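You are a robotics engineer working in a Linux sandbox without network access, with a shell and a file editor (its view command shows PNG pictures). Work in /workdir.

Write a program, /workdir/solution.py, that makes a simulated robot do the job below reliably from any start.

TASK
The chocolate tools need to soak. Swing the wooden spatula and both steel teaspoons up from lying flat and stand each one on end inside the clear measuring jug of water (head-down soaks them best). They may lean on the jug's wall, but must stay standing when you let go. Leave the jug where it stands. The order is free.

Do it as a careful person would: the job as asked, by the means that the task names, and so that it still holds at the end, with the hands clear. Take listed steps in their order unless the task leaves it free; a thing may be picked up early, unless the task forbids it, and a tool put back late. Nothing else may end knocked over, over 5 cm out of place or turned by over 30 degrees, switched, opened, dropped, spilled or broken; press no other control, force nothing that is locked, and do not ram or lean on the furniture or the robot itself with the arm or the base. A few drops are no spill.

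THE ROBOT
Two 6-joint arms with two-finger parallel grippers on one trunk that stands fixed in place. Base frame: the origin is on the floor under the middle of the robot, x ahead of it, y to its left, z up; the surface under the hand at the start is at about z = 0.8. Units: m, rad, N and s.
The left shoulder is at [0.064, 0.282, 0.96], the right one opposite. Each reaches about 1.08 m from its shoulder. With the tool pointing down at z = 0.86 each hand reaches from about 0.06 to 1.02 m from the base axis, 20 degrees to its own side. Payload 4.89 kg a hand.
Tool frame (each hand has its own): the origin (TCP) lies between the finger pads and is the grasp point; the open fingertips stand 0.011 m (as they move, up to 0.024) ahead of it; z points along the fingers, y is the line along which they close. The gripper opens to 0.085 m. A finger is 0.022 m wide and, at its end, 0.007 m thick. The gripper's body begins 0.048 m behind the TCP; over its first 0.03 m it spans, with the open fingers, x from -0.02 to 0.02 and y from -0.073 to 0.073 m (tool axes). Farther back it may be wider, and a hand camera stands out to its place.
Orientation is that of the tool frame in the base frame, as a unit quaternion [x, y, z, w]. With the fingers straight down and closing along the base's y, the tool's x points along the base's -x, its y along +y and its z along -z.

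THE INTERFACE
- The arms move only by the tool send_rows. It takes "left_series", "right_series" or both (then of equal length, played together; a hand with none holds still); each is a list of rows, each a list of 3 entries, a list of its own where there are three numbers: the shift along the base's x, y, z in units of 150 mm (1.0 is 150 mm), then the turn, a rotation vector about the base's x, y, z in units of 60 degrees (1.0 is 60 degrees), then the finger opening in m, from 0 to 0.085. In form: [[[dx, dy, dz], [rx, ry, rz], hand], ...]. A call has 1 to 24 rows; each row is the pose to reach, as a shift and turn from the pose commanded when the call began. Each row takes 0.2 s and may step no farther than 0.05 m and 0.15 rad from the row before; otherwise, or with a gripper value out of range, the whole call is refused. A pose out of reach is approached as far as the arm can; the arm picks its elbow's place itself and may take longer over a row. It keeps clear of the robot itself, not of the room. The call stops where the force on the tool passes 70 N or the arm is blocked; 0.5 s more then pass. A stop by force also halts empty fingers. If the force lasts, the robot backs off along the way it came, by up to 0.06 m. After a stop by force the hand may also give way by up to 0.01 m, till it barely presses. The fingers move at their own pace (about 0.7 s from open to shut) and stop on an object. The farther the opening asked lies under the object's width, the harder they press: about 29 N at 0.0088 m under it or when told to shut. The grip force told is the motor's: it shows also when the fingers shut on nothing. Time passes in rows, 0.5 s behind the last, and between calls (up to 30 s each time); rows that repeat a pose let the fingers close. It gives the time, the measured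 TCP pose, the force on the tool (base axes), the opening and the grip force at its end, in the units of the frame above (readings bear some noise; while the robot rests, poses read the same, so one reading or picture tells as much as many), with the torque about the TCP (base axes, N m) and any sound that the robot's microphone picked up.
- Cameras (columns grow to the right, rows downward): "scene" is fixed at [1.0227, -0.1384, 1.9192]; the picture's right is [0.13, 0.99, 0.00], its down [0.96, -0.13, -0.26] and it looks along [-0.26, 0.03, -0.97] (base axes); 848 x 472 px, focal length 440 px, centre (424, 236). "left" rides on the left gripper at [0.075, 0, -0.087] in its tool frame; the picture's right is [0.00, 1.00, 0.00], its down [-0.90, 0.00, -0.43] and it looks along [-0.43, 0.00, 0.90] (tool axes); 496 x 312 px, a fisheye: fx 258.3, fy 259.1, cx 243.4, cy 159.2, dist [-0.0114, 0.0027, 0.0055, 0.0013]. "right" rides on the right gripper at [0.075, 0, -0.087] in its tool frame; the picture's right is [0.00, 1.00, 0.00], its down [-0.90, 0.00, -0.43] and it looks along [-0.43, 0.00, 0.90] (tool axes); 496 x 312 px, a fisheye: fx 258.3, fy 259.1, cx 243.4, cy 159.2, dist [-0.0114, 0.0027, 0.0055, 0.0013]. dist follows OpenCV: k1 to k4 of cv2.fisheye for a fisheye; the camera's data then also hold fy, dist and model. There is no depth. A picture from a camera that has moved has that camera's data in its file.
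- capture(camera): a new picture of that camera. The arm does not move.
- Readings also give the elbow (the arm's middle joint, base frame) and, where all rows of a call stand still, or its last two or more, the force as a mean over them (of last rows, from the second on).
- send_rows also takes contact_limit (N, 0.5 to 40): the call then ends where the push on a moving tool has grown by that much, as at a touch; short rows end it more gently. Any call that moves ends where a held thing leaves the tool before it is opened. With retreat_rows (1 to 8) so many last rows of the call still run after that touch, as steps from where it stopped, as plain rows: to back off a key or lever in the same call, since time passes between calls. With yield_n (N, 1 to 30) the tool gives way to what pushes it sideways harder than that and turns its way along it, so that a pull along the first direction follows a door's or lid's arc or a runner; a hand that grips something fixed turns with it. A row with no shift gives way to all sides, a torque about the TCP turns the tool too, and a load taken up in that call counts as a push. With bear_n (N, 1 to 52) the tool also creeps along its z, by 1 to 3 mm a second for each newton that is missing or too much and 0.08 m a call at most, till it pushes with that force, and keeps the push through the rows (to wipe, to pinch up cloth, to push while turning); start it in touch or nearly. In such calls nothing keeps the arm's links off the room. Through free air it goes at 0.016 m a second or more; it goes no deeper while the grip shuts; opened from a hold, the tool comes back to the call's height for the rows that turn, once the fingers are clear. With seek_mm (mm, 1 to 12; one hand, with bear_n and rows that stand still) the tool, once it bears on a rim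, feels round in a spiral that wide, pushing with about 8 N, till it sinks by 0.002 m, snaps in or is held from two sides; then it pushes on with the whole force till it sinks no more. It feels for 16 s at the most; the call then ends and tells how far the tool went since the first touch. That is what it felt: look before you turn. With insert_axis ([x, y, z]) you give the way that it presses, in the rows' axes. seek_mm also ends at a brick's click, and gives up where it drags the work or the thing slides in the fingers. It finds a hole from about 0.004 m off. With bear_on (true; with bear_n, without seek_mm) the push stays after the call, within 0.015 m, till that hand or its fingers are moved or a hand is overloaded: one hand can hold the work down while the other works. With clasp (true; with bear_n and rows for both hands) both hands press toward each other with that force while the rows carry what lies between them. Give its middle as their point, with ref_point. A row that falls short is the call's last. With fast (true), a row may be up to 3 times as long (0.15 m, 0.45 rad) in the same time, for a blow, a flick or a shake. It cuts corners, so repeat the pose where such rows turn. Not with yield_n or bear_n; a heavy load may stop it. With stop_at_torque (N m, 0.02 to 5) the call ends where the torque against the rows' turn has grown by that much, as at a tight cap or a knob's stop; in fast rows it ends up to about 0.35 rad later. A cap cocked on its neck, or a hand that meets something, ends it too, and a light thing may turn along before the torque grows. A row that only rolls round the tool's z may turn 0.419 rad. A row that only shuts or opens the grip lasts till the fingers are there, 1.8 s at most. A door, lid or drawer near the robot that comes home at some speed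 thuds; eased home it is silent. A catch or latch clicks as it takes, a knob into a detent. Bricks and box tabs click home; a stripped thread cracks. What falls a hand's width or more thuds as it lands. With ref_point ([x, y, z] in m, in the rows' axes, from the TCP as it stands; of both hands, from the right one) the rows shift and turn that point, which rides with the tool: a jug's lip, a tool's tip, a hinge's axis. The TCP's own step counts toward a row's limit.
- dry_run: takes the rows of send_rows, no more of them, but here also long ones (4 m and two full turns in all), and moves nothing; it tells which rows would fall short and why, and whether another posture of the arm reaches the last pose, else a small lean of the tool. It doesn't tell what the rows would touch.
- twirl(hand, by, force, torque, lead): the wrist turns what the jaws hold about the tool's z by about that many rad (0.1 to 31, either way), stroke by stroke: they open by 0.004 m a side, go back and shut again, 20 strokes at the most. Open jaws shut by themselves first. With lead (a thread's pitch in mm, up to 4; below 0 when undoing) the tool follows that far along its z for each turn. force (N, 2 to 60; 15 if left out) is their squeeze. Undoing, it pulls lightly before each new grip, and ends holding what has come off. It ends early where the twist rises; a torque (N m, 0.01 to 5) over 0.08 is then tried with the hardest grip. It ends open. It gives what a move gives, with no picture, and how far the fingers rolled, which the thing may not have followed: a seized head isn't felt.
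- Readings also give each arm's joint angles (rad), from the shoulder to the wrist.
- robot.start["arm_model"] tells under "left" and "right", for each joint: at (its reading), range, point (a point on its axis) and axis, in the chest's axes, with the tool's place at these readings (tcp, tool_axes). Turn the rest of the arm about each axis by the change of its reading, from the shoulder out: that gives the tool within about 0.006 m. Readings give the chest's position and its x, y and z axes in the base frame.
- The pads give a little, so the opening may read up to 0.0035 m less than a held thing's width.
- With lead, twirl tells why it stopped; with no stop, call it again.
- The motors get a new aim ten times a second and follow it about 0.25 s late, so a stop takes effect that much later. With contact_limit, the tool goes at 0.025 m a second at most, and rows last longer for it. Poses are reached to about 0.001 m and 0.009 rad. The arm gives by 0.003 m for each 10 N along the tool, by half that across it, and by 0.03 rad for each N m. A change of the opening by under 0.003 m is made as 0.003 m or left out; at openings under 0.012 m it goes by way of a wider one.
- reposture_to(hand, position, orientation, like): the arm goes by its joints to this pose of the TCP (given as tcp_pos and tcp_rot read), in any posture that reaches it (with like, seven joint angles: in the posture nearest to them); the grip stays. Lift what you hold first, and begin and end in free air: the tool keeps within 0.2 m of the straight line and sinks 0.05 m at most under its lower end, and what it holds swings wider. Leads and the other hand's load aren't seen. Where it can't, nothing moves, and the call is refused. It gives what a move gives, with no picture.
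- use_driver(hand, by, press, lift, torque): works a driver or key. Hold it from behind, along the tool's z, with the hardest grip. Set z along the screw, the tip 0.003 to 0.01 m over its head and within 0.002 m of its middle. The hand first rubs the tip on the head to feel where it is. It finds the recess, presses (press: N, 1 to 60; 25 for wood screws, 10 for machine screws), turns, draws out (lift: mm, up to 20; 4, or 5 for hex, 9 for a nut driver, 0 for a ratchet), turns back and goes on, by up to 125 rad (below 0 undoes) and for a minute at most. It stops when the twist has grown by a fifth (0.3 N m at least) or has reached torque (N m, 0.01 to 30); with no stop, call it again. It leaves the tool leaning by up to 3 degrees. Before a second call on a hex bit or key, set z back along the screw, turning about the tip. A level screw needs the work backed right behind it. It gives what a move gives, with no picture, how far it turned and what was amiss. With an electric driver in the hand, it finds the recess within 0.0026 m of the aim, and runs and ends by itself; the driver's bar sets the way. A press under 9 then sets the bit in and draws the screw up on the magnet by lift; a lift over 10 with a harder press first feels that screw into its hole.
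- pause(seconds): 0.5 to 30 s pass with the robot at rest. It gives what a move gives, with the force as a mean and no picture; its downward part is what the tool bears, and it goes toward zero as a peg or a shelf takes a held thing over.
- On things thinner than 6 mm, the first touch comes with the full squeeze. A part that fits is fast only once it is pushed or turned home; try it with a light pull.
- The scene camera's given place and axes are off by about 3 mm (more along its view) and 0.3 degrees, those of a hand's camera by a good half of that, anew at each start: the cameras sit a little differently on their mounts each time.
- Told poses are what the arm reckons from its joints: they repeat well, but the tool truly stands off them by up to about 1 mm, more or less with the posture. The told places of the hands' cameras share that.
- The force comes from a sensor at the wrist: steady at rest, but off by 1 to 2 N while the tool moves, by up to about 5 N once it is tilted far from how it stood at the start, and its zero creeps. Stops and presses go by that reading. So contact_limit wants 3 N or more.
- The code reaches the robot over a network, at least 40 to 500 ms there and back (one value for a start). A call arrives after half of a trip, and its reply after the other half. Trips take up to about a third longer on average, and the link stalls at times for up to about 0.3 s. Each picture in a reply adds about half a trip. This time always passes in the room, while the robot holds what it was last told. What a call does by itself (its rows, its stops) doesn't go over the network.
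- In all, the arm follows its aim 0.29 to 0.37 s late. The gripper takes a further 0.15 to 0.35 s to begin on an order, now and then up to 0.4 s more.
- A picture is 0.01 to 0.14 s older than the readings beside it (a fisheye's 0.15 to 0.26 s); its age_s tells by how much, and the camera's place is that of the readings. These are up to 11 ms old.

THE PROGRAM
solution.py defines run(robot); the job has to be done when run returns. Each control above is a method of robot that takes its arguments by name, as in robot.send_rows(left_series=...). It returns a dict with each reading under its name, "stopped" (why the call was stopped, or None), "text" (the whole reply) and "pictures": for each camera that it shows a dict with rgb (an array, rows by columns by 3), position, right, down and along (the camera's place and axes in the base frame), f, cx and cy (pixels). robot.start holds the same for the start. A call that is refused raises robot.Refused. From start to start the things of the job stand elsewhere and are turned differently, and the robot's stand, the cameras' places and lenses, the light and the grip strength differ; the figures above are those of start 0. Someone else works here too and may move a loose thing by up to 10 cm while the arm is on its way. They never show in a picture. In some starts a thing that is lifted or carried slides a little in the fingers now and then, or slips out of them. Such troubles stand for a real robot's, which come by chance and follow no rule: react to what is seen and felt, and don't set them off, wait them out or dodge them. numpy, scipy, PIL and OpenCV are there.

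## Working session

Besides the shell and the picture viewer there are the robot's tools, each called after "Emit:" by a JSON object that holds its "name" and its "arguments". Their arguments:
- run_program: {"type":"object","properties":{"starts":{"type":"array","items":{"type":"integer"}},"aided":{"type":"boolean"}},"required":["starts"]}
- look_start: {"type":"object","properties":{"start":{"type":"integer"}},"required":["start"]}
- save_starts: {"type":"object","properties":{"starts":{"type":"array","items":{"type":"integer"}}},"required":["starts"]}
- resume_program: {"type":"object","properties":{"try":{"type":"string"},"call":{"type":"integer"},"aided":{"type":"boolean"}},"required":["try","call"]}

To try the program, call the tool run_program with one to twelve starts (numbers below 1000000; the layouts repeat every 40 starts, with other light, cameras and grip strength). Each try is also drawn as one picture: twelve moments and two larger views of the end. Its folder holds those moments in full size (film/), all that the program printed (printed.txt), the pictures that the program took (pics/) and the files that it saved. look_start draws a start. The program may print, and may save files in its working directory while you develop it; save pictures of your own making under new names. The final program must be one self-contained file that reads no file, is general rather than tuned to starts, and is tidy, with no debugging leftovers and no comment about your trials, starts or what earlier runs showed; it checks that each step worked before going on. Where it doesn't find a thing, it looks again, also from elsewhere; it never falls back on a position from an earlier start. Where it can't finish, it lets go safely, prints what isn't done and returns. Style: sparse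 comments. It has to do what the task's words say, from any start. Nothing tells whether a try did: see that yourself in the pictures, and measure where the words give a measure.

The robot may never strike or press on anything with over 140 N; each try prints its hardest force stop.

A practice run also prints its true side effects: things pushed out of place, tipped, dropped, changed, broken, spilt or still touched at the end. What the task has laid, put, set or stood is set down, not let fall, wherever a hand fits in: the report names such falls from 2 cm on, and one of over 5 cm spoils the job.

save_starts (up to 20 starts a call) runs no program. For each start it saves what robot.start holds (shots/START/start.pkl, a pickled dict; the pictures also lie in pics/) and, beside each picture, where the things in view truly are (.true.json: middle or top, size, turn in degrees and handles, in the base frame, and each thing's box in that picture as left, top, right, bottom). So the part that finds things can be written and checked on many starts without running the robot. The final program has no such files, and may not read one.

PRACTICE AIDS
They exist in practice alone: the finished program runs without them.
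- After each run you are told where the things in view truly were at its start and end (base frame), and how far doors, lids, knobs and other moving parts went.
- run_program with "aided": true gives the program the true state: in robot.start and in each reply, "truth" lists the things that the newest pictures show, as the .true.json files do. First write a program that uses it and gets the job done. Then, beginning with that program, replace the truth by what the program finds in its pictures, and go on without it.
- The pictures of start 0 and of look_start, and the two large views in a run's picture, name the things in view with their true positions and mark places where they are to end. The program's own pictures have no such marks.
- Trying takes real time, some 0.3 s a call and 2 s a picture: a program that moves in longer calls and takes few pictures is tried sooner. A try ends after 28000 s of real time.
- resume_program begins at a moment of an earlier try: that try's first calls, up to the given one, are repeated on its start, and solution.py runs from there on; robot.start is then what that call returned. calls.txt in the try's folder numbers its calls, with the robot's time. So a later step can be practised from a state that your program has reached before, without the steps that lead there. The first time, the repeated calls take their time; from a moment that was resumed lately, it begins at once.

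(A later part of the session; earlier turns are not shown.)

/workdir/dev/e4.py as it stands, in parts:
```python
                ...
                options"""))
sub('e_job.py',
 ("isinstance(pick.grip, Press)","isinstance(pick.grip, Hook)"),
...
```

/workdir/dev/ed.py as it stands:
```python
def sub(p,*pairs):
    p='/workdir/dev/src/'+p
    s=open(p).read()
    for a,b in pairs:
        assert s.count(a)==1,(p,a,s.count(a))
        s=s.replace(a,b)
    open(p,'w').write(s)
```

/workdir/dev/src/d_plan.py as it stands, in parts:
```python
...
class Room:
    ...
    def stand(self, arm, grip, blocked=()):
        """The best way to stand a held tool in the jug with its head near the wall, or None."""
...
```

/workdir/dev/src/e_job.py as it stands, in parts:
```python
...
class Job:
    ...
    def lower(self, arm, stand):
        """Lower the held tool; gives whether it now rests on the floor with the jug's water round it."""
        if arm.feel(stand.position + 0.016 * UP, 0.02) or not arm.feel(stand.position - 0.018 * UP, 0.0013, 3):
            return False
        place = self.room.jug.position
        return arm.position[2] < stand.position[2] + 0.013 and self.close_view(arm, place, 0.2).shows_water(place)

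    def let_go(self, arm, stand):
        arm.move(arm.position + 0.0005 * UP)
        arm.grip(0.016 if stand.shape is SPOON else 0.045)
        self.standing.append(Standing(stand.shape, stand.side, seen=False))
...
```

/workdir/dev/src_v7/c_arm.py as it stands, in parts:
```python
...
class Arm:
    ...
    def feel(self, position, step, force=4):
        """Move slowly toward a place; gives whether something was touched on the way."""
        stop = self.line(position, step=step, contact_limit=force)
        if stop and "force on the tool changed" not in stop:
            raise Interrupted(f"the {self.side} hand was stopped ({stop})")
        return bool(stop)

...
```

```bash
cd /workdir/dev; cat src/d_plan.py | tail -n +200; cat t45.py; cat story.py
```

```text
    def crowding(self, arm, joints, hand):
        """The cost of coming near the jug, the table and its clutter on ways that each pass through a few postures."""
        to_links, to_hand, links, points = self.clearance(arm, joints, hand)
        gap = np.minimum(to_links, to_hand).min(0)
        over_table = np.where(links[..., 0] > self.front - 0.04, links[..., 2], np.inf).min((0, 2)) - TABLE
        risk = np.maximum(self.risk(links, 0.035), self.risk(points, 0.0)).max(0)
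        return np.where((gap > 0.006) & (over_table > 0.015), 25 * np.maximum(0, 0.03 - gap) + risk, np.inf)

    def cramping(self, points):
        """The cost of sliding each row of points so near to other things or the table's edge."""
        room = np.min([self.lookup(self.to_solid, points), self.lookup(self.to_speck, points),
                       self.jug_distance(points) - 0.03, points[..., 0] - self.front - 0.04], (0, 2))
        return 20 * np.maximum(0, 0.025 - room)

    def reach_down(self, arm, grip, position, yaw, skew=0.0):
        """The cost of bringing the hand straight down onto a tool at each of these poses."""
        tcp, axes = grip.pose(position, level_axes(yaw), skew)
        joints = arm.solve(np.array([tcp, tcp + 0.04 * UP, tcp + grip.hover(axes)]), axes[None])
        cost = strain(joints).max(0) + grip.price(skew)
        fits = np.isfinite(cost)
        if not fits.any():
            return cost
        hand = hand_points(grip.opening(skew), 0.02)
        if (hand @ grip.axes[2] + grip.position[2])[hand[:, 2] < -0.03].min() < 0.012:
            return cost + np.inf
        cost[fits] += self.crowding(arm, joints[::2, fits], hand)
        return cost

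    def picks(self, arm, tool, grips, skews):
        """For each grip that can be had, its best pick; the cheapest first."""
        found = []
        for grip in grips:
            best = Pick(arm, grip, 0.0, np.inf)
            for skew in np.radians(sorted(skews, key=abs)):
                if grip.price(skew) < best.cost and grip.opening(skew) < 0.075:
                    cost = self.reach_down(arm, grip, tool.position[None], np.array([tool.yaw]), skew)[0]
                    best = min(best, Pick(arm, grip, skew, cost + 0.6 * arm.failures[grip]), key=lambda pick: pick.cost)
            found.append(best)
        return sorted((pick for pick in found if np.isfinite(pick.cost)), key=lambda pick: pick.cost)

    def stand(self, arm, grip, blocked=()):
        """The best way to stand a held tool in the jug with its head near the wall, or None."""
        shape = grip.shape
        feet, leans, rolls = ((0.018, 0.014, 0.01), (8, 6), (0,)) if shape is SPOON else ((0.03,), (7,), (0, 180))
        side, foot, lean, roll = grid(np.radians(range(0, 360, 10)), feet, np.radians(leans), np.radians(rolls)).T
        turn = Rotation.from_euler("ZYX", np.column_stack([side + np.pi, np.pi / 2 - lean, roll])).as_matrix()
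        origin = self.jug.position + foot[:, None] * heading(side) + (JUG_FLOOR - TABLE) * UP - turn @ shape.tip
        position, axes = origin + turn @ grip.position, turn @ grip.axes
        sideways = -heading(side) * np.sign(dot(heading(side), axes[..., 2]))[:, None]
        retreat = 0.03 * (UP - axes[..., 2]) if shape is SPOON else 0.09 * sideways + 0.05 * UP
        joints = arm.solve(np.array([position, position + ABOVE_JUG, position + retreat]), axes[None])
        cost = strain(joints).max(0) + 30 * (feet[0] - foot) - lean + 0.15 * (2 - np.sin(joints[0, :, 4]))
        # The spout, opposite the handle, gives a leaning tool no hold.
        cost += 5 * np.maximum(0, 0.6 - np.abs(wrap(side - self.jug.yaw - np.pi)))
        for other in self.standing:
            cost += 2 * (np.abs(wrap(side - other.side)) - 2.1) ** 2
        for other in blocked:
            cost += 8 * np.maximum(0, 1 - np.abs(wrap(side - other.side)))
        fits = np.isfinite(cost)
        if not fits.any():
            return None
        to_links, to_hand, _, _ = self.clearance(arm, joints[0, fits], hand_points(0.016, 0.004), hollow=True)
        cost[fits] += np.where((to_links > 0.012) & (to_hand > 0.002), 100 * np.maximum(0, 0.009 - to_hand), np.inf)
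        best = np.nan_to_num(cost, nan=np.inf).argmin()
        if not np.isfinite(cost[best]):
            return None
        return Stand(shape, side[best], position[best], axes[best], retreat[best], cost[best])

    def rake(self, arm, grip, spoon):
        """The best way to draw a teaspoon nearer with the spatula, held face down and steep, or None."""
        outward = bearing(spoon.position - arm.base)
        yaw, pitch, length = grid(outward + span(0.7, 0.1), np.radians((44, 50, 56, 62)), (0.07, 0.1, 0.13)).T
        x, y, _ = np.moveaxis((spoon.points - spoon.position) @ level_axes(yaw), -1, 0)
        edge = spoon.position + (np.where(np.abs(y) < 0.03, x, 0).max(1) + 0.015)[:, None] * heading(yaw)
        turn = Rotation.from_euler("ZYX", np.column_stack([yaw, pitch, np.full_like(yaw, np.pi)])).as_matrix()
        position, axes = edge + turn @ (grip.position - SPATULA.tip) - 0.01 * UP, turn @ grip.axes
        stroke = -length[:, None] * heading(yaw)
        joints = arm.solve(np.array([position, position + stroke, position + ABOVE_TABLE]), axes[None])
        blade = carried(edge, level_axes(yaw), grid((-0.03, 0, 0.02), span(0.028, 0.014), (0,)))
        swept = np.concatenate([blade, spoon.points + 0.7 * stroke[:, None]], 1)
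        cost = (strain(joints).max(0) + self.crowding(arm, joints, hand_points(0.01, 0.02)) + self.cramping(swept)
                + 10 * np.maximum(0, np.linalg.norm(spoon.position + 0.7 * stroke - arm.base, axis=1) - 0.98))
        # A flat blade wedges what it meets, and rides over the thin end of the handle.
        cost += 2 * np.cos(pitch) + 8 * np.maximum(0, -np.cos(yaw - spoon.yaw) - 0.75)
        best = np.nan_to_num(cost, nan=np.inf).argmin()
        return Rake(position[best], axes[best], stroke[best], cost[best]) if np.isfinite(cost[best]) else None

    def spots(self, shape, near):
        """Poses on bare table, well behind its edge, with a cost for each and for the way there."""
        x, y, yaw = grid(np.arange(0.08, 0.3, 0.035) + self.front, span(0.6, 0.04), np.radians(range(0, 360, 20))).T
        position = np.column_stack([x, y, np.full_like(x, TABLE)])
        points = carried(position, level_axes(yaw), shape.points)
        room = np.minimum(self.lookup(self.to_anything, points), self.jug_distance(points) - 0.04).min(1)
        inside = points[..., 0].min(1) - self.front
        way = np.linspace(near, position, 12)
        over_things = np.clip(1 - np.minimum(self.lookup(self.to_solid, way), self.jug_distance(way)) / 0.07, 0, 1)
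        cost = (15 * np.maximum(0, 0.04 - room) + 8 * np.maximum(0, 0.07 - inside) + 2 * over_things.mean(0)
                + 4 * np.maximum(0, x - self.front - 0.16) + 0.6 * np.linalg.norm(position - near, axis=1))
        keep = (room > 0.015) & (inside > 0.03)
        return position[keep], yaw[keep], cost[keep]

    def finals(self, arms, shape):
        """The arms and grips with which a tool can be stood in the jug, each with its cost."""
        stands = [(arm, grip, self.stand(arm, grip)) for arm, grip in product(arms, final_grips(shape))]
        return [(arm, grip, stand.cost) for arm, grip, stand in stands if stand and self.lookouts(arm, 0, grip.held())]

    def plan(self, arms, tool, finals, patience):
        """A pick and, unless it is one of the finals, the pose to which it moves the tool."""
        if not finals:
            return None, None
        skews = (0,) if tool.shape is SPOON else (-20, -10, 0, 10, 20)
        options = [(pick.cost + extra, pick, None) for arm, grip, extra in finals
                   for pick in self.picks(arm, tool, [grip], skews)]
        fee = min(final[2] for final in finals) + patience
        if all(option[0] > fee for option in options):
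            options += self.relays(arms, tool, finals, patience - 0.5)
        if all(option[0] > fee + DRAG_FEE for option in options):
            options += self.drags(arms, tool, fee + DRAG_FEE)
        return min(options, key=lambda option: option[0], default=(0, None, None))[1:]

    def relays(self, arms, tool, finals, fee):
        position, yaw, cost = self.spots(tool.shape, tool.position)
        cost += fee + np.min([self.reach_down(arm, grip, position, yaw) + extra for arm, grip, extra in finals], 0)
        keep = np.argsort(cost)[:400]
        position, yaw, cost = position[keep], yaw[keep], cost[keep]
        options = []
        for arm in arms:
            for pick in self.picks(arm, tool, moving_grips(tool.shape), range(-50, 51, 10))[:8]:
                turn = np.abs(wrap(yaw - tool.yaw - pick.skew))
                total = cost + pick.cost + 0.5 * self.reach_down(arm, pick.grip, position, yaw) + 0.03 * turn
                if np.isfinite(total).any():
                    best = total.argmin()
                    options.append((total[best], pick, Lying(tool.shape, position[best], yaw[best])))
        return options

    def drags(self, arms, tool, fee):
        ways = COMPASS[::10]
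        position, yaw = tool.position + DRAG * heading(ways), np.full(len(ways), tool.yaw)
        fee = fee + self.cramping(carried(position, level_axes(yaw), tool.shape.points))
        options = []
        for arm in arms:
            far = np.linalg.norm(position - arm.base, axis=1)
            cost = fee + 8 * np.maximum(0, far - max(0.95, far.min()))
            for pick in self.picks(arm, tool, hooks(tool.shape), range(-180, 180, 12)):
                hook = pick.grip
                total = (cost + 0.5 * pick.cost + 0.3 * self.reach_down(arm, hook, position, yaw, pick.skew)
                         + 0.5 * arm.failures[hook.station, hook.beside])
                total[hook.beside * np.sin(tool.yaw - ways) < 0.7 * abs(hook.beside)] = np.inf
                options.append((total.min(), pick, Lying(tool.shape, position[total.argmin()], tool.yaw)))
        return [option for option in options if np.isfinite(option[0])]

    def lookouts(self, arm, yaw, held):
        """Poses for looking into the jug, with a held tool beside it and over the table; the best first."""
        turn, shift, back = grid(span(np.pi, 0.35), (-0.08, 0.08) if len(held) else (0,), (0.03, 0.1, 0.17)).T
        axes = tool_axes(yaw + turn, -0.1 - 1.7 * back)
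        height = 0.18 - (axes[:, 2] @ held.T).min(1) if len(held) else np.full(len(turn), 0.33)
        offset = np.column_stack([back, shift, height])
        position = self.jug.position + (level_axes(yaw + turn) @ offset[..., None])[..., 0]
        cost = (strain(arm.solve(position, axes)) + 0.5 * np.abs(turn) + np.linalg.norm(position - arm.position, axis=1)
                + 8 * back + 10 * np.maximum(0, self.front + 0.1 - position[:, 0]))
        clear = self.jug_distance(carried(position, axes, np.vstack([hand_points(WIDE, 0.02), held]))).min(1) > 0.01
        return [(position[i], axes[i]) for i in np.argsort(cost) if clear[i] and np.isfinite(cost[i])]

    def route(self, arm, goal, hand):
        """A path of joint angles to the goal, arched as far as it takes to pass over everything."""
        routes = []
        for path in arm.paths(goal):
            to_links, to_hand, links, points = self.clearance(arm, path, hand)
            low = np.concatenate([links, points], 1)
            height = np.where(low[..., 0] > self.front - 0.05, low[..., 2], 2.0).min(1) - CLUTTER_TOP
            gaps = np.array([to_links, to_hand, height])
            growth = np.linspace(0, 0.15, len(path))
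            at_ends = np.minimum(gaps[:, :1] + growth, gaps[:, -1:] + growth[::-1])
            routes.append(((gaps - np.minimum(0.024, at_ends - 0.002)).min(), path))
            if routes[-1][0] >= 0:
                return path
        shortfall, path = max(routes, key=lambda route: route[0], default=(-1, None))
        if shortfall < -0.012:
            raise Interrupted(f"no clear way for the {arm.side} arm")
        return path
import glob,re,pickle,numpy as np
tot=[0,0,0]
for d in sorted(glob.glob('/workdir/runs/02[1269]*')+glob.glob('/workdir/runs/019*')+glob.glob('/workdir/runs/020*')):
    try: L=open(d+'/log.txt').read().split('\n')
    except: continue
    out=[]; gf=None
    for i,l in enumerate(L):
        if 'STAND stand' in l: z=float(re.search(r'\[(.*?)\]',l).group(1).split()[2])
        m=re.search(r'rows \S*lower ([lr]) (\d+) \[(.*?)\] gap (\S+) F \[(.*?)\] TOUCH',l)
        if m and z<.96:
            p=[x for x in L[i-2:i] if 'lower' in x and 'rows' in x]
            g0=float(re.search(r'gap (\S+)',p[0]).group(1)); F0=float(re.search(r'F \[(.*?)\]',p[0]).group(1).split(',')[2])
            g=float(m.group(4)); F=float(m.group(5).split(',')[2])
            if 'PIC' in L[i+1]:
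                c=pickle.load(open(d+'/c%03d.pkl'%int(L[i+1].split()[2]),'rb')); gf=c['readings'][('left' if m.group(1)=='l' else 'right')+'_gripper_force']
            out.append('%s%.1f>%.1f dz%.0f F%.1f'%('*' if g<.0042 else '',g0*1e3,g*1e3,1e3*(float(m.group(3).split(',')[2])-z),F-F0)); tot[0]+=1; tot[1]+=g<.0042
    n=sum('rolled' in l for l in L); tot[2]+=n
    if out: print(d[14:],gf,n,' | '.join(out))
print(tot)
import sys,glob,re
for r in sys.argv[1:]:
  for d in sorted(glob.glob(f'/workdir/runs/{r}*')):
    print('=====',d)
    for l in open(d+'/log.txt'):
        l=l.rstrip()
        if ' PLAN ' in l or 'PRINT' in l or ' WATER ' in l or 'FIND_SLIP' in l or 'FIND_STANDING' in l or ' drag ' in l or 'LOOK_IN' in l: print(l[:150])
        elif 'rows' in l and (re.search(r'pinch . 1 .* gap 0\.0(0|1[0-4])',l) or 'left the tool' in l or '/lower' in l): print(re.sub(r' F \[.*?\]','',l)[:110])
        elif 'PIC' in l and ('put_in' in l or ' scene  ' in l):
            p=l.split(); print(' '.join(p[:3]),p[4][-18:],' '.join('%s(%s y%s t%s %s)'%m for m in re.findall(r'([LRW])\[(.*?)\] y(\S+) t(\S+) z\[(.*?)\]',l) if float(m[4].split(',')[1])>.83))
```

```bash
cd /workdir/dev; cat src/b_see.py; cat src/z_debug.py
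```

```text
# ---------------------------------------------------------------- seeing

def project(picture, points):
    """Pixel coordinates of base-frame points."""
    d = (points - picture["position"]) @ np.array([picture["right"], picture["down"], picture["along"]]).T
    if picture.get("model") == "fisheye":
        off = np.hypot(d[..., 0], d[..., 1]) + 1e-9
        angle = np.arctan2(off, d[..., 2])
        scale = angle * np.polyval([*picture["dist"][::-1], 1], angle ** 2) / off
    else:
        scale = 1 / np.maximum(d[..., 2], 1e-3)
    return np.stack([picture["cx"] - 0.5 + picture["f"] * scale * d[..., 0],
                     picture["cy"] - 0.5 + picture.get("fy", picture["f"]) * scale * d[..., 1]], -1)


def pixels(image, uv, outside=0):
    uv = uv.astype(np.float32)
    return cv2.remap(image, uv[..., 0], uv[..., 1], cv2.INTER_LINEAR, borderValue=outside)


def silhouette(picture, centres, radii):
    """The pixels that these balls cover."""
    mask = np.zeros(picture["rgb"].shape[:2], np.uint8)
    depths = (centres - picture["position"]) @ np.array(picture["along"])
    for pixel, depth, radius in zip(project(picture, centres), depths, radii):
        if depth > 1.3 * radius:
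            cv2.circle(mask, tuple(int(c) for c in pixel), int(picture["f"] * radius / depth) + 2, 1, -1)
    return mask > 0


def seen_from(picture, origin, axes):
    """The picture as if a tool at this pose lay flat at the origin of the table."""
    turned = {name: np.array(picture[name]) @ axes for name in ("right", "down", "along")}
    return {**picture, **turned, "position": (picture["position"] - origin) @ axes + TABLE * UP}


def correlation(values, model, shrink=0.01):
    """Row-wise correlation with a model over the values that are not NaN, shrunk where they vary little."""
    seen = np.isfinite(values)
    count = np.maximum(seen.sum(-1, keepdims=True), 1)
    a = np.where(seen, values - np.nansum(values, -1, keepdims=True) / count, 0)
    b = seen * (model - (seen * model).sum(-1, keepdims=True) / count)
    spread = np.sqrt(((a * a).sum(-1) + shrink * count[..., 0]) * ((b * b).sum(-1) + 1e-6))
    return (a * b).sum(-1) / spread


def climb(score, start, steps, rounds):
    """Pattern search with shrinking steps."""
    best, steps = np.array(start, float), np.array(steps, float)
    pattern = grid(*[(-1, -0.5, 0, 0.5, 1)] * len(best))
    for _ in range(rounds):
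        trials = best + pattern * steps
        values = score(trials)
        best, steps = trials[values.argmax()], steps * 0.6
    return best, values.max()


def channels(rgb):
    """Lightness, yellowness and redness."""
    r, g, b = np.moveaxis(np.log(rgb.astype(np.float32) + 8), -1, 0)
    return np.array([(r + g + b) / 3, (r + g) / 2 - b, r - g - 0.25 * (g - b)])


class TopView:
    """A picture laid flat on the table, with maps of its edges and of how it differs from bare wood."""

    def __init__(self, picture, low, high, cell):
        self.picture, self.low, self.cell = picture, np.array(low[:2], float), cell
        self.camera = np.array(picture["position"])
        x, y = np.meshgrid(np.arange(low[0], high[0], cell), np.arange(low[1], high[1], cell), indexing="ij")
        self.places = np.stack([x, y, np.full_like(x, TABLE)], -1)
        self.pixel = max(cell, np.linalg.norm(self.places.mean((0, 1)) - self.camera) / picture["f"])
        uv = project(picture, self.places)
        self.seen = ndimage.binary_erosion(pixels(np.float32(~picture["hidden"]), uv) > 0.99, iterations=3)
        self.rgb = pixels(picture["rgb"], uv)
        self.colour = channels(self.rgb)
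        wood = channels(self.background(0.11))
        self.light, self.yellow, self.red = self.colour - wood
        steel = np.maximum(-self.yellow / np.maximum(wood[1], 0.12), -1.1 * self.light - 0.15)
        self.maps = {"steel": self.masked(np.clip(steel, 0, 0.9)),
                     "red": self.masked(np.clip(12 * self.red, -0.6, 1.2))}
        self.grey = self.masked(self.smooth(-self.colour[1] - 0.5 * self.colour[0], max(0.0015, self.pixel) / 2))
        self.edges = self.edge_field()
        oddness = np.maximum(np.abs(self.yellow), 0.4 * np.abs(self.light))
        self.busy = np.float32(np.clip(3 * oddness - 0.2, 0, 1) * self.seen)

    def masked(self, values):
        return np.where(self.seen, values, np.nan).astype(np.float32)

    def smooth(self, values, size):
        return cv2.GaussianBlur(np.nan_to_num(values), (0, 0), size / self.cell)

    def background(self, size):
        step = max(1, round(size / self.cell / 30))
        small = self.rgb[::step, ::step].copy()
        seen = self.seen[::step, ::step]
        if seen.any():
            small[~seen] = np.median(small[seen], 0)
        return cv2.resize(cv2.medianBlur(small, round(size / self.cell / step) | 1), self.rgb.shape[1::-1])

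    def edge_field(self):
        """Cosine and sine of twice the edge direction, faded where there is only grain."""
        gx, gy = np.gradient([weight * self.smooth(c, 0.5 * self.pixel)
                              for weight, c in zip((1, 1, 2), self.colour)], axis=(1, 2))
        xx, yy, xy = (self.smooth((a * b).sum(0), 0.6 * self.pixel) for a, b in ((gx, gx), (gy, gy), (gx, gy)))
        grain = np.percentile((xx + yy)[self.seen], 25) if self.seen.any() else 1.0
        return np.array([yy - xx, -2 * xy]) / (xx + yy + 5 * grain + 1e-12) * self.seen

    def on_table(self, points):
        """Where the camera sees these points against the table."""
        ray = points - self.camera
        return self.camera[:2] + ray[..., :2] * (TABLE - self.camera[2]) / np.minimum(ray[..., 2:], -1e-3)

    def at(self, values, points, outside=np.nan):
        cells = ((self.on_table(points) - self.low) / self.cell)[..., ::-1]
        return pixels(values, cells.reshape(-1, cells.shape[-2], 2), outside).reshape(cells.shape[:-1])

    def edge_match(self, points, angles):
        cos, sin = (self.at(field.astype(np.float32), points, 0) for field in self.edges)
        return (cos * np.cos(2 * angles) + sin * np.sin(2 * angles)).mean(-1)

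    def outline_search(self, points, angles, beside, yaws, count):
        """The best poses (x, y, yaw) of an outline anywhere in the view."""
        level, step = points[:, 2].mean(), round(0.004 / self.cell)
        scale = (self.camera[2] - TABLE) / (self.camera[2] - TABLE - level)
        fields = [self.smooth(field, 0.002)[::step, ::step].astype(np.float32) for field in self.edges]
        weights = np.concatenate([1.5 - np.cos(angles) ** 8, 0.7 * (np.cos(angles) ** 8 - 1.5)])
        points, angles = np.vstack([points, beside]), np.tile(angles, 2)
        half = int(np.linalg.norm(points[:, :2], axis=1).max() * scale / (step * self.cell)) + 2
        best, best_yaw = np.full(fields[0].shape, -np.inf), np.zeros(fields[0].shape)
        for yaw in yaws:
            cells = np.rint((points @ level_axes(yaw).T)[:, :2] * scale / (step * self.cell)).astype(int) + half
            score = 0
            for field, wave in zip(fields, (np.cos, np.sin)):
                kernel = np.zeros((2 * half + 1, 2 * half + 1), np.float32)
                np.add.at(kernel, tuple(cells.T), wave(2 * (angles + yaw)) * weights)
                score = score + cv2.filter2D(field, -1, kernel, borderType=cv2.BORDER_CONSTANT)
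            best_yaw[score > best] = yaw
            best = np.maximum(best, score)
        top = best == ndimage.maximum_filter(best, 7)
        order = np.argsort(-best[top])[:count]
        places = self.camera[:2] + (self.places[::step, ::step][top][order, :2] - self.camera[:2]) / scale
        return np.column_stack([places, best_yaw[top][order]])

    def part_match(self, shape, part, position, axes, unseen):
        """How well a stretch of a tool shows at each of these poses; what is out of view counts as given."""
        (edge, angles, beside), (patch, cover) = shape.outline(*part), shape.patch(*part, 1.7 * self.pixel)
        colours = self.at(self.maps[shape.colour], carried(position, axes, patch))
        share = np.isfinite(colours).mean(-1)
        edges = self.edge_match(carried(position, axes, edge), angles + bearing(axes[..., 0])[:, None])
        match = ((1 - shape.trust) * np.minimum(edges / np.maximum(share, 0.3), 1)
                 + shape.trust * correlation(colours, cover)
                 - 0.4 * self.at(self.busy, carried(position, axes, beside), 0.3).mean(-1))
        weight = np.minimum(1, 1.6 * share)
        return weight * match + (1 - weight) * unseen

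    def tool_match(self, shape, poses):
        def match(position, axes):
            each = [self.part_match(shape, part, position, axes, unseen)
                    for part, unseen in zip(shape.parts, (0.3, 0.3, 0.0))]
            return 0.35 * np.mean(each, 0) + 0.35 * np.min(each, 0) + 0.3 * each[-1]

        places, flat = np.column_stack([poses[:, :2], np.full(len(poses), TABLE)]), level_axes(poses[:, 2])
        if shape is SPATULA:
            return match(places, flat)
        # Unlike a tray's rim, a teaspoon's neck has wood on both sides.
        beside = [self.at(self.maps["steel"], carried(places, flat, BESIDE_NECK * [1, side, 1])) for side in (-1, 1)]
        return (np.maximum(match(places, flat), match(places + 0.015 * UP, flat @ FACE_DOWN) - 0.04)
                - 0.26 * np.nan_to_num(beside).mean(-1).max(0))

    def find_tools(self, shape):
        """Tools of one shape, the best match first."""
        score = partial(self.tool_match, shape)
        poses = self.outline_search(*shape.outline(), np.arange(0, 2 * np.pi, 0.007 / shape.end), 500)
        poses = poses[np.argsort(-np.maximum(score(poses), score(poses + [0, 0, np.pi])))[:30]]
        nudges = grid((0,), (-0.002, 0, 0.002), np.array([-0.0025, 0, 0.0025, np.pi * shape.end]) / shape.end)
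        trials = np.array([pose + np.column_stack([nudges[:, 1:2] * heading(pose[2] + np.pi / 2)[:2], nudges[:, 2]])
                           for pose in poses])
        values = np.array([score(trial) for trial in trials])
        found = []
        for i in np.argsort(-values.max(1))[:8]:
            pose = trials[i, values[i].argmax()]
            pose, value = climb(score, pose, (0.005, 0.005, 0.004 / shape.end), 5)
            found.append(Lying(shape, np.array([*pose[:2], TABLE]), wrap(pose[2]), value))
        found.sort(key=lambda tool: -tool.score)
        return [tool for i, tool in enumerate(found) if all(apart(tool, other) > 0.02 for other in found[:i])]

    def find_slip(self, shape, station):
        """How far a tool that should lie at the origin has slid toward its head and pivoted about a station."""
        def score(trials):
            slide, pivot, yaw = trials.T
            axes = Rotation.from_euler("ZY", np.column_stack([yaw, pivot])).as_matrix()
            position = [station, 0, TABLE] + (slide - station)[:, None] * axes[..., 0]
            match = self.part_match(shape, shape.parts[-1], position, axes, 0.2)
            return match - 6 * np.abs(slide) - 0.7 * np.abs(pivot) - 5 * yaw ** 2

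        trials = grid(np.arange(-0.024, 0.01, 0.004), np.radians(range(-6, 19, 2)), np.radians((-2, 0, 2)))
        return climb(score, trials[score(trials).argmax()], (0.004, 0.02, 0.02), 4)[0][:2]

    def circle_match(self, places, radius, level, contrast):
        """How clearly a level circle shows about each place, greyer inside than out."""
        angles = np.linspace(0, 2 * np.pi, 90, endpoint=False)
        ring, width = heading(angles), max(0.0015, self.pixel)
        centre = np.column_stack([places, np.full(len(places), level)])[:, None]
        inner, outer = (self.at(self.grey, centre + ring * (radius + side * width)) for side in (-1, 1))
        step = np.nan_to_num(np.tanh((inner - outer) / contrast)).mean(1)
        return (step + self.edge_match(centre + ring * radius, angles + np.pi / 2)) / 2

    def water_match(self, places):
        return self.circle_match(places, WATER_RADIUS, JUG_WATER, 0.1)

    def shows_water(self, place):
        """Whether the water's edge shows about a place, as far as it lies in view."""
        edge = place + WATER_RADIUS * heading(COMPASS) + (JUG_WATER - TABLE) * UP
        in_view = np.isfinite(self.at(self.grey, edge)).mean()
        return climb(self.water_match, place[:2], (0.005, 0.005), 4)[1] >= 0.26 * in_view

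    def find_jug(self):
        """The place at which both the water's edge and the rim show best."""
        def score(places):
            water, rim = self.water_match(places), self.circle_match(places, RIM_RADIUS, JUG_RIM, 0.05)
            return 0.4 * water + 0.2 * rim + 0.4 * np.minimum(water, rim)

        angles = np.linspace(0, 2 * np.pi, 90, endpoint=False)
        edge = heading(angles) * WATER_RADIUS + (JUG_WATER - TABLE) * UP
        places = self.outline_search(edge, angles + np.pi / 2, edge - 0.025 * heading(angles), [0], 40)[:, :2]
        place, value = max((climb(score, place, (0.006, 0.006), 5) for place in places[np.argsort(-score(places))[:6]]),
                           key=lambda found: found[1])
        position = np.array([*place, TABLE])
        return Jug(position, self.handle_yaw(position), value)

    def behind(self, jug, points, radius):
        """Which of these places on the table the jug covers in the picture."""
        centres = self.on_table(jug.position + np.linspace(0, JUG_RIM - TABLE, 4)[:, None] * UP)
        return np.linalg.norm(points[..., None, :2] - centres, axis=-1).min(-1) < radius

    def handle_yaw(self, position):
        """The direction in which the jug's handle shows best as a bar with two edges."""
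        bar = np.array([[r, 0, 0.132] for r in np.arange(0.066, 0.094, 0.002)])
        strip = [carried(position, level_axes(COMPASS), bar + [0, v, 0]) for v in (-0.015, -0.009, 0, 0.009, 0.015)]
        grey = self.masked(self.smooth(-self.colour[1], 0.0025))
        left, middle, right = (self.at(grey, points) for points in strip[::2])
        paler = np.nan_to_num(np.tanh((2 * middle - left - right - 0.7 * np.abs(left - right)) / 0.15)).mean(1)
        edges = np.minimum(*(self.edge_match(points, COMPASS[:, None]) for points in strip[1::2]))
        return COMPASS[np.argmax(paler + edges)]

    def find_standing(self, shape, jug, sides):
        """The side on which a handle shows best as it leans from the jug's floor to its wall, and the match."""
        def score(trials):
            out, across, side = trials.T[..., None]
            foot = out[..., None] * heading(side) + across[..., None] * heading(side + np.pi / 2)
            way = (RIM_RADIUS - 0.006) * heading(side) - foot
            way[..., 2] = np.sqrt(np.minimum(4 * shape.end ** 2 - dot(way, way), (JUG_RIM - JUG_FLOOR) ** 2))
            length = np.linspace(shape.end - shape.parts[-1][0], 0.135, 20)[:, None]
            middle = jug.position + (JUG_FLOOR - TABLE) * UP + foot + length * unit(way)
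            wide = shape.width(shape.end - length) * unit(np.cross(way, UP))
            angles = bearing(np.gradient(self.on_table(middle), axis=1))
            edges = [self.edge_match(middle + sign * wide, angles) for sign in (-1, 1)]
            return (np.min(edges, 0) + np.mean(edges, 0)) / 2

        trials = grid((-0.035, -0.015, 0.005, 0.02), span(0.03, 0.003), sides)
        best, value = climb(score, trials[score(trials).argmax()], (0.005, 0.0015, 0.01), 3)
        return best[2], value

    def front_edge(self, before):
        """The table's near edge: the clearest long step from floor to wood in front of a given x."""
        step = np.diff(self.smooth(self.colour[0] + 2 * self.colour[1], 0.003), axis=0)
        step = np.sort(np.where(self.seen[1:] & self.seen[:-1], np.abs(step), 0), axis=1)
        strength = step[:, step.shape[1] // 2:step.shape[1] * 3 // 4].mean(1)
        x = self.places[1:, 0, 0]
        return x[np.where(x < before - 0.04, strength, -1).argmax()]

    def clutter(self):
        """Places that are not bare wood."""
        light, yellow, red = self.colour - channels(self.background(0.3))
        odd = ((np.abs(self.yellow) > 0.13) | (np.abs(self.light) > 0.22) | (np.abs(self.red) > 0.08)
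               | (yellow < -0.2) | (light < -0.5))
        return ndimage.binary_closing(odd & self.seen, iterations=2)


import pickle as _pickle, sys as _sys, time as _time
_S = {"truth": {}, "n": 0, "t": 0}
_NAMES = {"teaspoon": "R", "stirring spoon": "L", "wooden spatula": "W", "measuring jug": "J"}


def _log(*a):
    with open("log.txt", "a") as f:
        _print("%6.1f" % _S["t"], *a, file=f)


def _note(r):
    _S["t"] = r.get("time", _S["t"])
    for t in r.get("truth") or []:
        k = _NAMES.get(t["name"])
        if k:
            _S["truth"][k] = t


def _stack():
    f, names = _sys._getframe(2), []
    while f:
        if isinstance(f.f_locals.get("self"), Job) and not f.f_code.co_name.startswith("<"):
            names.append(f.f_code.co_name)
        f = f.f_back
    return "/".join(n for n in names[::-1] if n not in ("run", "stand_next", "wrapper", "view", "close_view"))


class _Robot:
    def __init__(self, robot):
        self._r, self.start, self.Refused = robot, robot.start, robot.Refused
        self._last = dict(robot.start)
        _note(robot.start)

    def send_rows(self, **k):
        side = "left" if "left_series" in k else "right"
        try:
            r = self._r.send_rows(**k)
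        except self.Refused as e:
            _log("REFUSED", e)
            raise
        _note(r)
        self._last = r
        _log("  rows", _stack(), side[0], len(k[side + "_series"]), r[side + "_tcp_pos"], "gap", r[side + "_finger_gap"],
             "F", r[side + "_wrist_force"], "TOUCH" if "tool changed" in (r["stopped"] or "") else (r["stopped"] or "")[:110], "SOUND " + str(r.get("sound")) if r.get("sound") else "")
        return r

    def capture(self, camera):
        r = self._r.capture(camera=camera)
        _note(r)
        _S["n"] += 1
        now = {_NAMES[t["name"]]: t for t in r.get("truth") or [] if t["name"] in _NAMES}
        _pickle.dump(dict(camera=camera, picture=r["pictures"][camera], readings={k: v for k, v in self._last.items() if k not in ("pictures", "truth")},
                          truth=dict(_S["truth"]), now=now, tag=_stack(), extra=_S.get("extra"), start={k: self.start[k] for k in ("arm_model", "chest position")}),
                     open("c%03d.pkl" % _S["n"], "wb"))
        _log("PIC", _S["n"], camera, _stack(), " ".join("%s%s y%d t%d z%s" % (k, t["centre"], t["yaw"], t["tilt"], t["foot_top_z"]) for k, t in now.items()))
        return r

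    def __getattr__(self, name):
        def call(**k):
            r = getattr(self._r, name)(**k)
            _note(r)
            if "time" in r:
                self._last = r
            return r
        return call


def _show(x):
    if isinstance(x, (list, tuple)):
        return "[" + ", ".join(_show(y) for y in x) + "]"
    if isinstance(x, (Lying, Jug)):
        return "%s(%.3f %.3f y%.0f s%.2f)" % (x.shape.name if isinstance(x, Lying) else "jug", *x.position[:2], np.degrees(x.yaw), x.score)
    if isinstance(x, Pick):
        _S["extra"] = (x.arm.side, x.grip.shape.name, x.grip.station, x.grip.tilt, x.grip.reverse)
        return "%s(%s u%.3f tilt%.0f rev%d skew%.0f c%.2f)" % (type(x.grip).__name__, x.arm.side, x.grip.station, np.degrees(x.grip.tilt), x.grip.reverse, np.degrees(x.skew), x.cost) + (" beside %.3f" % x.grip.beside if isinstance(x.grip, Hook) else "")
    if isinstance(x, Rake):
        return "rake(%s z%s stroke%s c%.2f)" % (x.position.round(3), x.axes[:, 2].round(2), x.stroke.round(3), x.cost)
    if isinstance(x, Stand):
        return "stand(side%.0f %s z%s c%.2f)" % (np.degrees(x.side), x.position.round(4), x.axes[:, 2].round(2), x.cost)
    if isinstance(x, (float, np.floating)):
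        return "%.3f" % x
    if isinstance(x, np.ndarray):
        return str(x.round(3).tolist())
    return type(x).__name__ if isinstance(x, (Grip, Arm)) else str(x)


def _trace(cls, name, cut=None):
    if not hasattr(cls, name):
        return
    plain = getattr(cls, name)

    def wrapper(self, *a, **k):
        t = _time.time()
        out = plain(self, *a, **k)
        if name != "stand" or _sys._getframe(1).f_code.co_name not in ("plan", "finals", "<listcomp>"):
            _log(name.upper(), _show(out[:cut] if cut else out), "%.1fs" % (_time.time() - t))
        return out
    setattr(cls, name, wrapper)


_trace(TopView, "find_tools", 4)
_trace(TopView, "find_jug")
_trace(TopView, "find_slip")
_trace(TopView, "find_standing")
for _n in ("plan", "stand", "rake"):
    _trace(Room, _n)
for _n in ("survey", "water", "look_in_jug", "spot_again"):
    _trace(Job, _n)
_print = print


def print(*a):
    _log("PRINT", *a)
    _print("%.0f" % _S["t"], *a)


def run(robot):
    robot = _Robot(robot)
    Job(robot).run()
    robot.capture(camera="scene")
```

```bash
cd /workdir/dev; export OMP_NUM_THREADS=1 OPENBLAS_NUM_THREADS=1; python t45.py; ls ../runs | tail -30
```

```text
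019_start80 27.2 1 *8.1>2.3 dz-3 F-0.9 | 8.1>8.1 dz-3 F0.4 | 8.8>8.8 dz-1 F0.5
019_start81 30.8 3 7.9>7.6 dz-3 F1.3 | *7.9>2.9 dz-2 F-0.6 | *7.9>2.9 dz-4 F-0.2 | *7.6>2.9 dz-4 F-0.4 | 7.9>7.9 dz-1 F0.8
019_start82 42.4 0 8.0>8.0 dz-3 F0.8 | 8.3>8.3 dz-0 F0.3
019_start83 42.5 3 8.1>8.1 dz-1 F0.3 | *8.1>2.3 dz-2 F0.4 | *8.1>2.3 dz-1 F0.4 | *8.1>2.3 dz-0 F-0.6 | 8.3>8.3 dz0 F0.0
019_start85 37.8 2 *8.0>2.9 dz-4 F-0.5 | 8.0>8.0 dz-6 F1.1 | *2.5>2.9 dz-4 F-0.2 | 8.0>8.0 dz-2 F0.4
019_start87 34.6 0 8.0>8.0 dz-3 F1.0 | 8.4>8.4 dz-2 F1.0
019_start90 20.3 0 8.0>8.0 dz-3 F0.7 | 8.0>8.0 dz-2 F0.8
019_start92 33.1 0 8.0>8.0 dz-2 F0.7 | 7.6>7.6 dz-5 F0.4
019_start93 20.8 0 8.4>8.4 dz-1 F0.6 | 7.7>7.7 dz-6 F0.2
019_start96 24.0 3 8.1>8.1 dz-3 F0.9 | *2.7>2.7 dz-7 F0.7 | *8.1>2.7 dz-7 F-0.9 | 8.1>7.6 dz-7 F-0.4
019_start97 22.7 0 7.4>7.4 dz-8 F0.7 | 8.2>8.2 dz-3 F0.8
019_start99 31.2 0 8.8>8.8 dz3 F-0.2 | 8.8>8.8 dz1 F0.2
020_start123 33.7 0 8.0>8.0 dz-2 F1.0 | 8.0>8.0 dz-4 F0.9
020_start125 32.0 0 8.2>8.2 dz-2 F1.1 | 8.2>8.2 dz-2 F1.3
020_start127 36.6 0 7.5>7.5 dz-7 F1.4 | 8.2>8.2 dz-7 F1.2
020_start59 25.8 1 8.0>7.6 dz-8 F0.6 | *2.8>2.8 dz-7 F1.0 | 7.6>7.6 dz-6 F-0.3
020_start84 24.8 0 8.0>8.0 dz-5 F0.4 | 8.4>8.4 dz-1 F1.4
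020_start86 39.9 0 7.9>7.9 dz-4 F0.5 | 7.9>7.9 dz-3 F0.5
020_start88 34.8 0 8.0>8.0 dz-2 F1.2 | 7.6>7.6 dz-6 F0.8
020_start89 33.2 0 7.6>7.6 dz-4 F0.5 | 7.9>7.6 dz-5 F0.7
020_start91 27.8 2 8.1>8.1 dz-5 F0.6
020_start94 44.2 0 8.1>8.1 dz-2 F-0.6 | 8.1>8.1 dz-3 F0.4
020_start95 27.7 0 8.1>8.1 dz-3 F0.1 | 8.3>8.1 dz-3 F0.5
020_start98 45.1 0 7.9>7.9 dz-2 F0.6 | 7.9>7.9 dz-1 F0.8
021_start120 20.5 1 8.4>8.0 dz-1 F0.2 | 7.6>7.6 dz-7 F1.0
021_start121 34.8 0 8.2>8.2 dz-2 F0.5 | 8.2>8.2 dz-2 F0.3
021_start122 45.3 1 8.2>8.2 dz-3 F0.5 | *7.5>2.4 dz-4 F0.2 | 8.2>8.2 dz-4 F0.7
021_start124 20.7 3 7.7>7.7 dz-5 F0.5 | *2.9>2.9 dz-6 F0.1 | 8.0>8.0 dz-5 F0.5
021_start131 22.9 0 8.0>8.0 dz-2 F0.5 | 8.0>8.0 dz-1 F-0.4
021_start139 43.7 0 8.4>8.4 dz-11 F1.0 | 7.6>7.6 dz-13 F1.2
022_start126 28.8 1 8.0>8.0 dz1 F0.4 | 8.0>8.0 dz-1 F0.5
022_start128 43.2 0 8.0>8.0 dz-4 F0.8 | 8.0>8.0 dz-3 F0.2
022_start129 43.9 1 *2.4>2.4 dz-1 F0.0 | 8.8>8.8 dz3 F0.9 | 8.0>8.0 dz-6 F0.7
022_start130 39.8 0 8.1>8.1 dz-5 F0.7 | 8.1>8.1 dz-5 F1.1
022_start132 42.7 0 7.9>7.9 dz-4 F0.7 | 8.3>8.3 dz-0 F0.7
022_start133 38.7 0 7.6>7.6 dz-5 F0.7 | 8.1>8.1 dz-4 F0.1
022_start134 32.7 0 8.1>8.1 dz-1 F0.7 | 8.5>8.5 dz0 F0.9
022_start135 20.3 0 8.0>8.0 dz-4 F0.2 | 8.0>8.0 dz-1 F0.6
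022_start136 28.2 0 8.0>8.0 dz-3 F0.5 | 8.0>8.0 dz-3 F0.4
022_start137 45.1 0 8.1>8.1 dz-1 F1.0 | 8.1>8.1 dz-1 F0.8
022_start138 28.7 2 8.2>8.2 dz-4 F-0.7 | 8.2>8.2 dz-2 F0.7
022_start179 22.0 0 8.1>8.1 dz1 F1.0 | 7.5>7.5 dz-3 F1.3
026_start160 29.7 3 7.8>7.8 dz-5 F0.4 | 7.8>7.8 dz-5 F0.6
026_start161 25.8 0 8.2>8.2 dz-2 F0.9 | 8.2>8.2 dz-4 F1.2
026_start163 38.4 0 8.4>8.4 dz-5 F0.3 | 8.0>8.0 dz-4 F0.3
026_start168 41.1 2 7.9>7.9 dz-5 F1.1 | *7.6>2.6 dz-6 F-0.1 | *7.6>2.6 dz-5 F0.8 | 7.6>7.6 dz-4 F1.0
026_start169 30.2 0 7.9>7.9 dz-2 F0.7 | 7.9>7.9 dz-1 F0.4
026_start170 36.4 0 8.1>8.1 dz-3 F0.8 | 8.1>8.1 dz-2 F0.0
026_start173 26.7 0 8.1>8.1 dz-3 F1.1 | 8.1>8.1 dz-7 F0.8
026_start176 42.8 0 8.2>8.2 dz-7 F1.0
029_start176 43.1 0 8.2>8.2 dz-2 F0.9 | 8.2>8.2 dz-4 F-0.2
029_start189 29.6 2 *7.5>2.7 dz-3 F0.6 | 8.2>8.2 dz-4 F0.8 | *8.2>2.4 dz-2 F0.4 | 8.2>7.5 dz-6 F0.4
029_start240 22.6 3 *7.6>2.8 dz-4 F0.6 | 8.5>8.5 dz2 F1.1 | *7.6>2.8 dz-6 F0.6 | 8.0>8.0 dz-1 F1.0
029_start241 25.2 0 8.4>8.4 dz-2 F1.0 | 8.4>7.9 dz0 F0.6
029_start248 34.7 0 7.9>7.9 dz-3 F0.0 | 7.9>7.9 dz-3 F0.9
029_start249 44.0 8 *8.0>2.8 dz-3 F-1.3 | *7.6>2.8 dz-7 F-0.1 | *8.0>2.4 dz-1 F-0.5 | *8.0>2.4 dz0 F0.8 | 8.0>8.0 dz-4 F1.1 | *8.0>2.4 dz-1 F1.3 | *8.0>2.4 dz0 F0.3 | *8.0>2.4 dz-1 F0.0 | *8.0>2.4 dz-1 F0.9 | 8.0>8.0 dz1 F-0.8
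029_start253 38.6 1 8.1>8.1 dz-1 F0.9 | 8.1>8.1 dz-5 F0.2
029_start259 21.4 0 8.0>8.0 dz-2 F0.9 | 8.0>8.0 dz-4 F0.6
[143, 29, 43]
022_start179
023_start20
023_start21
023_start22
023_start23
023_start24
023_start25
023_start26
023_start27
023_start28
023_start29
024_start29
025_start29
026_start160
026_start161
026_start163
026_start168
026_start169
026_start170
026_start173
026_start176
029_start176
029_start189
029_start240
029_start241
029_start248
029_start249
029_start253
029_start259
030_start249
```

```bash
cd /workdir/dev; cp -r src src_v8; python - <<'E'
from ed import sub
sub('e_job.py',('''        """Lower the held tool; gives whether it now rests on the floor with the jug's water round it."""
        if arm.feel(stand.position + 0.016 * UP, 0.02) or not arm.feel(stand.position - 0.018 * UP, 0.0013, 3):
            return False
''','''        """Lower the held tool; gives whether it now rests on the floor with the jug's water round it."""
        if arm.feel(stand.position + 0.016 * UP, 0.02):
            return False
        if stand.shape is SPOON and self.rolls >= 0:
            # Bearing on the floor hard enough to feel it can roll a teaspoon.
            arm.feel(stand.position + 0.003 * UP, 0.0013, 3)
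        elif not arm.feel(stand.position - 0.018 * UP, 0.0013, 3):
            return False
'''))
E
./build.sh; grep -n "STAND stand\|/lower" ../runs/029_start249/log.txt | head -30
```

```text
1501 ../solution.py
162: 305.4 STAND stand(side10 [ 0.8003 -0.0902  0.9238] z[ 0.46  0.08 -0.88] c0.05) 0.0s
167: 311.7 STAND stand(side10 [ 0.8003 -0.0889  0.9248] z[ 0.42  0.07 -0.9 ] c0.05) 0.0s
169: 320.8   rows _forced_next/put_in/lower r 8 [0.8007, -0.0882, 0.9399] gap 0.008 F [1.6, -0.2, -1.3]  
170: 325.2   rows _forced_next/put_in/lower r 24 [0.8004, -0.0885, 0.9213] gap 0.0028 F [1.6, 0.0, -2.6] TOUCH 
171: 326.3 PIC 14 right _forced_next/put_in/lower L[0.808, -0.091, 0.873] y-134 t100 z[0.802, 0.945] J[0.79, -0.107, 0.872] y-49 t0 z[0.8, 0.945] R[0.963, -0.218, 0.807] y-131 t0 z[0.8, 0.814] W[0.774, 0.32, 0.806] y-61 t20 z[0.79, 0.821]
216: 412.9 STAND stand(side330 [ 0.7973 -0.1015  0.9238] z[ 0.41 -0.23 -0.88] c0.05) 0.0s
221: 417.4 STAND stand(side330 [ 0.7965 -0.1023  0.9265] z[ 0.39 -0.22 -0.89] c0.05) 0.0s
223: 426.7   rows _forced_next/put_in/lower l 8 [0.7963, -0.1026, 0.9429] gap 0.0076 F [0.1, -0.1, 0.3]  
224: 431.7   rows _forced_next/put_in/lower l 24 [0.7966, -0.1021, 0.9194] gap 0.0028 F [0.2, -0.6, 0.2] TOUCH 
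225: 432.8 PIC 19 left _forced_next/put_in/lower L[0.803, -0.11, 0.873] y-168 t101 z[0.802, 0.945] J[0.79, -0.107, 0.872] y-49 t0 z[0.8, 0.945] R[0.963, -0.218, 0.807] y-131 t0 z[0.8, 0.814] W[0.774, 0.32, 0.806] y-61 t20 z[0.79, 0.821]
275: 527.1 STAND stand(side10 [ 0.8008 -0.0891  0.9218] z[ 0.51  0.09 -0.86] c0.13) 0.0s
280: 531.8 STAND stand(side10 [ 0.7992 -0.0923  0.9225] z[ 0.51  0.09 -0.85] c0.13) 0.0s
282: 541.1   rows _forced_next/put_in/lower r 8 [0.7995, -0.0928, 0.9386] gap 0.008 F [2.2, -0.2, -1.7]  
283: 545.3   rows _forced_next/put_in/lower r 24 [0.7992, -0.0924, 0.9211] gap 0.0024 F [2.2, 0.0, -2.2] TOUCH 
284: 546.4 PIC 25 right _forced_next/put_in/lower L[0.696, 0.27, 0.807] y137 t18 z[0.796, 0.819] J[0.79, -0.107, 0.872] y-49 t0 z[0.8, 0.945] R[0.81, -0.088, 0.873] y153 t98 z[0.802, 0.945] W[0.774, 0.32, 0.806] y-61 t20 z[0.79, 0.821]
311: 596.1 STAND stand(side10 [ 0.8028 -0.0917  0.9218] z[ 0.51  0.09 -0.86] c0.13) 0.0s
316: 601.0 STAND stand(side10 [ 0.8023 -0.0921  0.9218] z[ 0.51  0.09 -0.86] c0.13) 0.0s
318: 610.2   rows _forced_next/put_in/lower r 8 [0.8036, -0.0921, 0.9379] gap 0.008 F [1.7, -0.2, -2.6]  
319: 614.2   rows _forced_next/put_in/lower r 24 [0.8024, -0.0928, 0.922] gap 0.0024 F [1.9, 0.1, -1.8] TOUCH 
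320: 615.4 PIC 29 right _forced_next/put_in/lower L[0.696, 0.27, 0.807] y137 t18 z[0.796, 0.819] J[0.79, -0.107, 0.872] y-49 t0 z[0.8, 0.945] R[0.813, -0.094, 0.873] y-131 t100 z[0.802, 0.945] W[0.774, 0.32, 0.806] y-61 t20 z[0.79, 0.821]
367: 711.0 STAND stand(side330 [ 0.7975 -0.105   0.9238] z[ 0.41 -0.23 -0.88] c0.05) 0.0s
373: 719.1 STAND stand(side330 [ 0.7945 -0.1041  0.9238] z[ 0.41 -0.23 -0.88] c0.05) 0.0s
375: 728.6   rows _forced_next/put_in/lower l 8 [0.795, -0.1044, 0.9399] gap 0.008 F [0.5, -0.2, -0.1]  
376: 733.1   rows _forced_next/put_in/lower l 24 [0.7948, -0.1048, 0.92] gap 0.008 F [0.7, -0.8, 1.0] TOUCH 
377: 734.2 PIC 34 left _forced_next/put_in/lower L[0.696, 0.27, 0.807] y137 t18 z[0.796, 0.819] J[0.79, -0.107, 0.872] y-49 t0 z[0.8, 0.945] R[0.804, -0.11, 0.873] y156 t84 z[0.803, 0.944] W[0.774, 0.32, 0.806] y-61 t20 z[0.79, 0.821]
424: 822.6 STAND stand(side90 [ 0.7789 -0.0756  0.9238] z[ 0.    0.47 -0.88] c0.06) 0.0s
429: 828.2 STAND stand(side90 [ 0.7778 -0.0743  0.9243] z[ 0.    0.45 -0.9 ] c0.06) 0.0s
431: 837.5   rows _forced_next/put_in/lower r 8 [0.7782, -0.0744, 0.9409] gap 0.008 F [1.4, -0.7, -1.0]  
432: 841.6   rows _forced_next/put_in/lower r 24 [0.7775, -0.0745, 0.923] gap 0.0024 F [0.9, 0.3, 0.3] TOUCH 
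433: 842.7 PIC 40 right _forced_next/put_in/lower L[0.781, -0.066, 0.872] y-48 t101 z[0.801, 0.944] J[0.79, -0.107, 0.872] y-49 t0 z[0.8, 0.945] R[0.811, -0.114, 0.872] y155 t78 z[0.802, 0.942] W[0.774, 0.32, 0.806] y-61 t20 z[0.79, 0.821]
```

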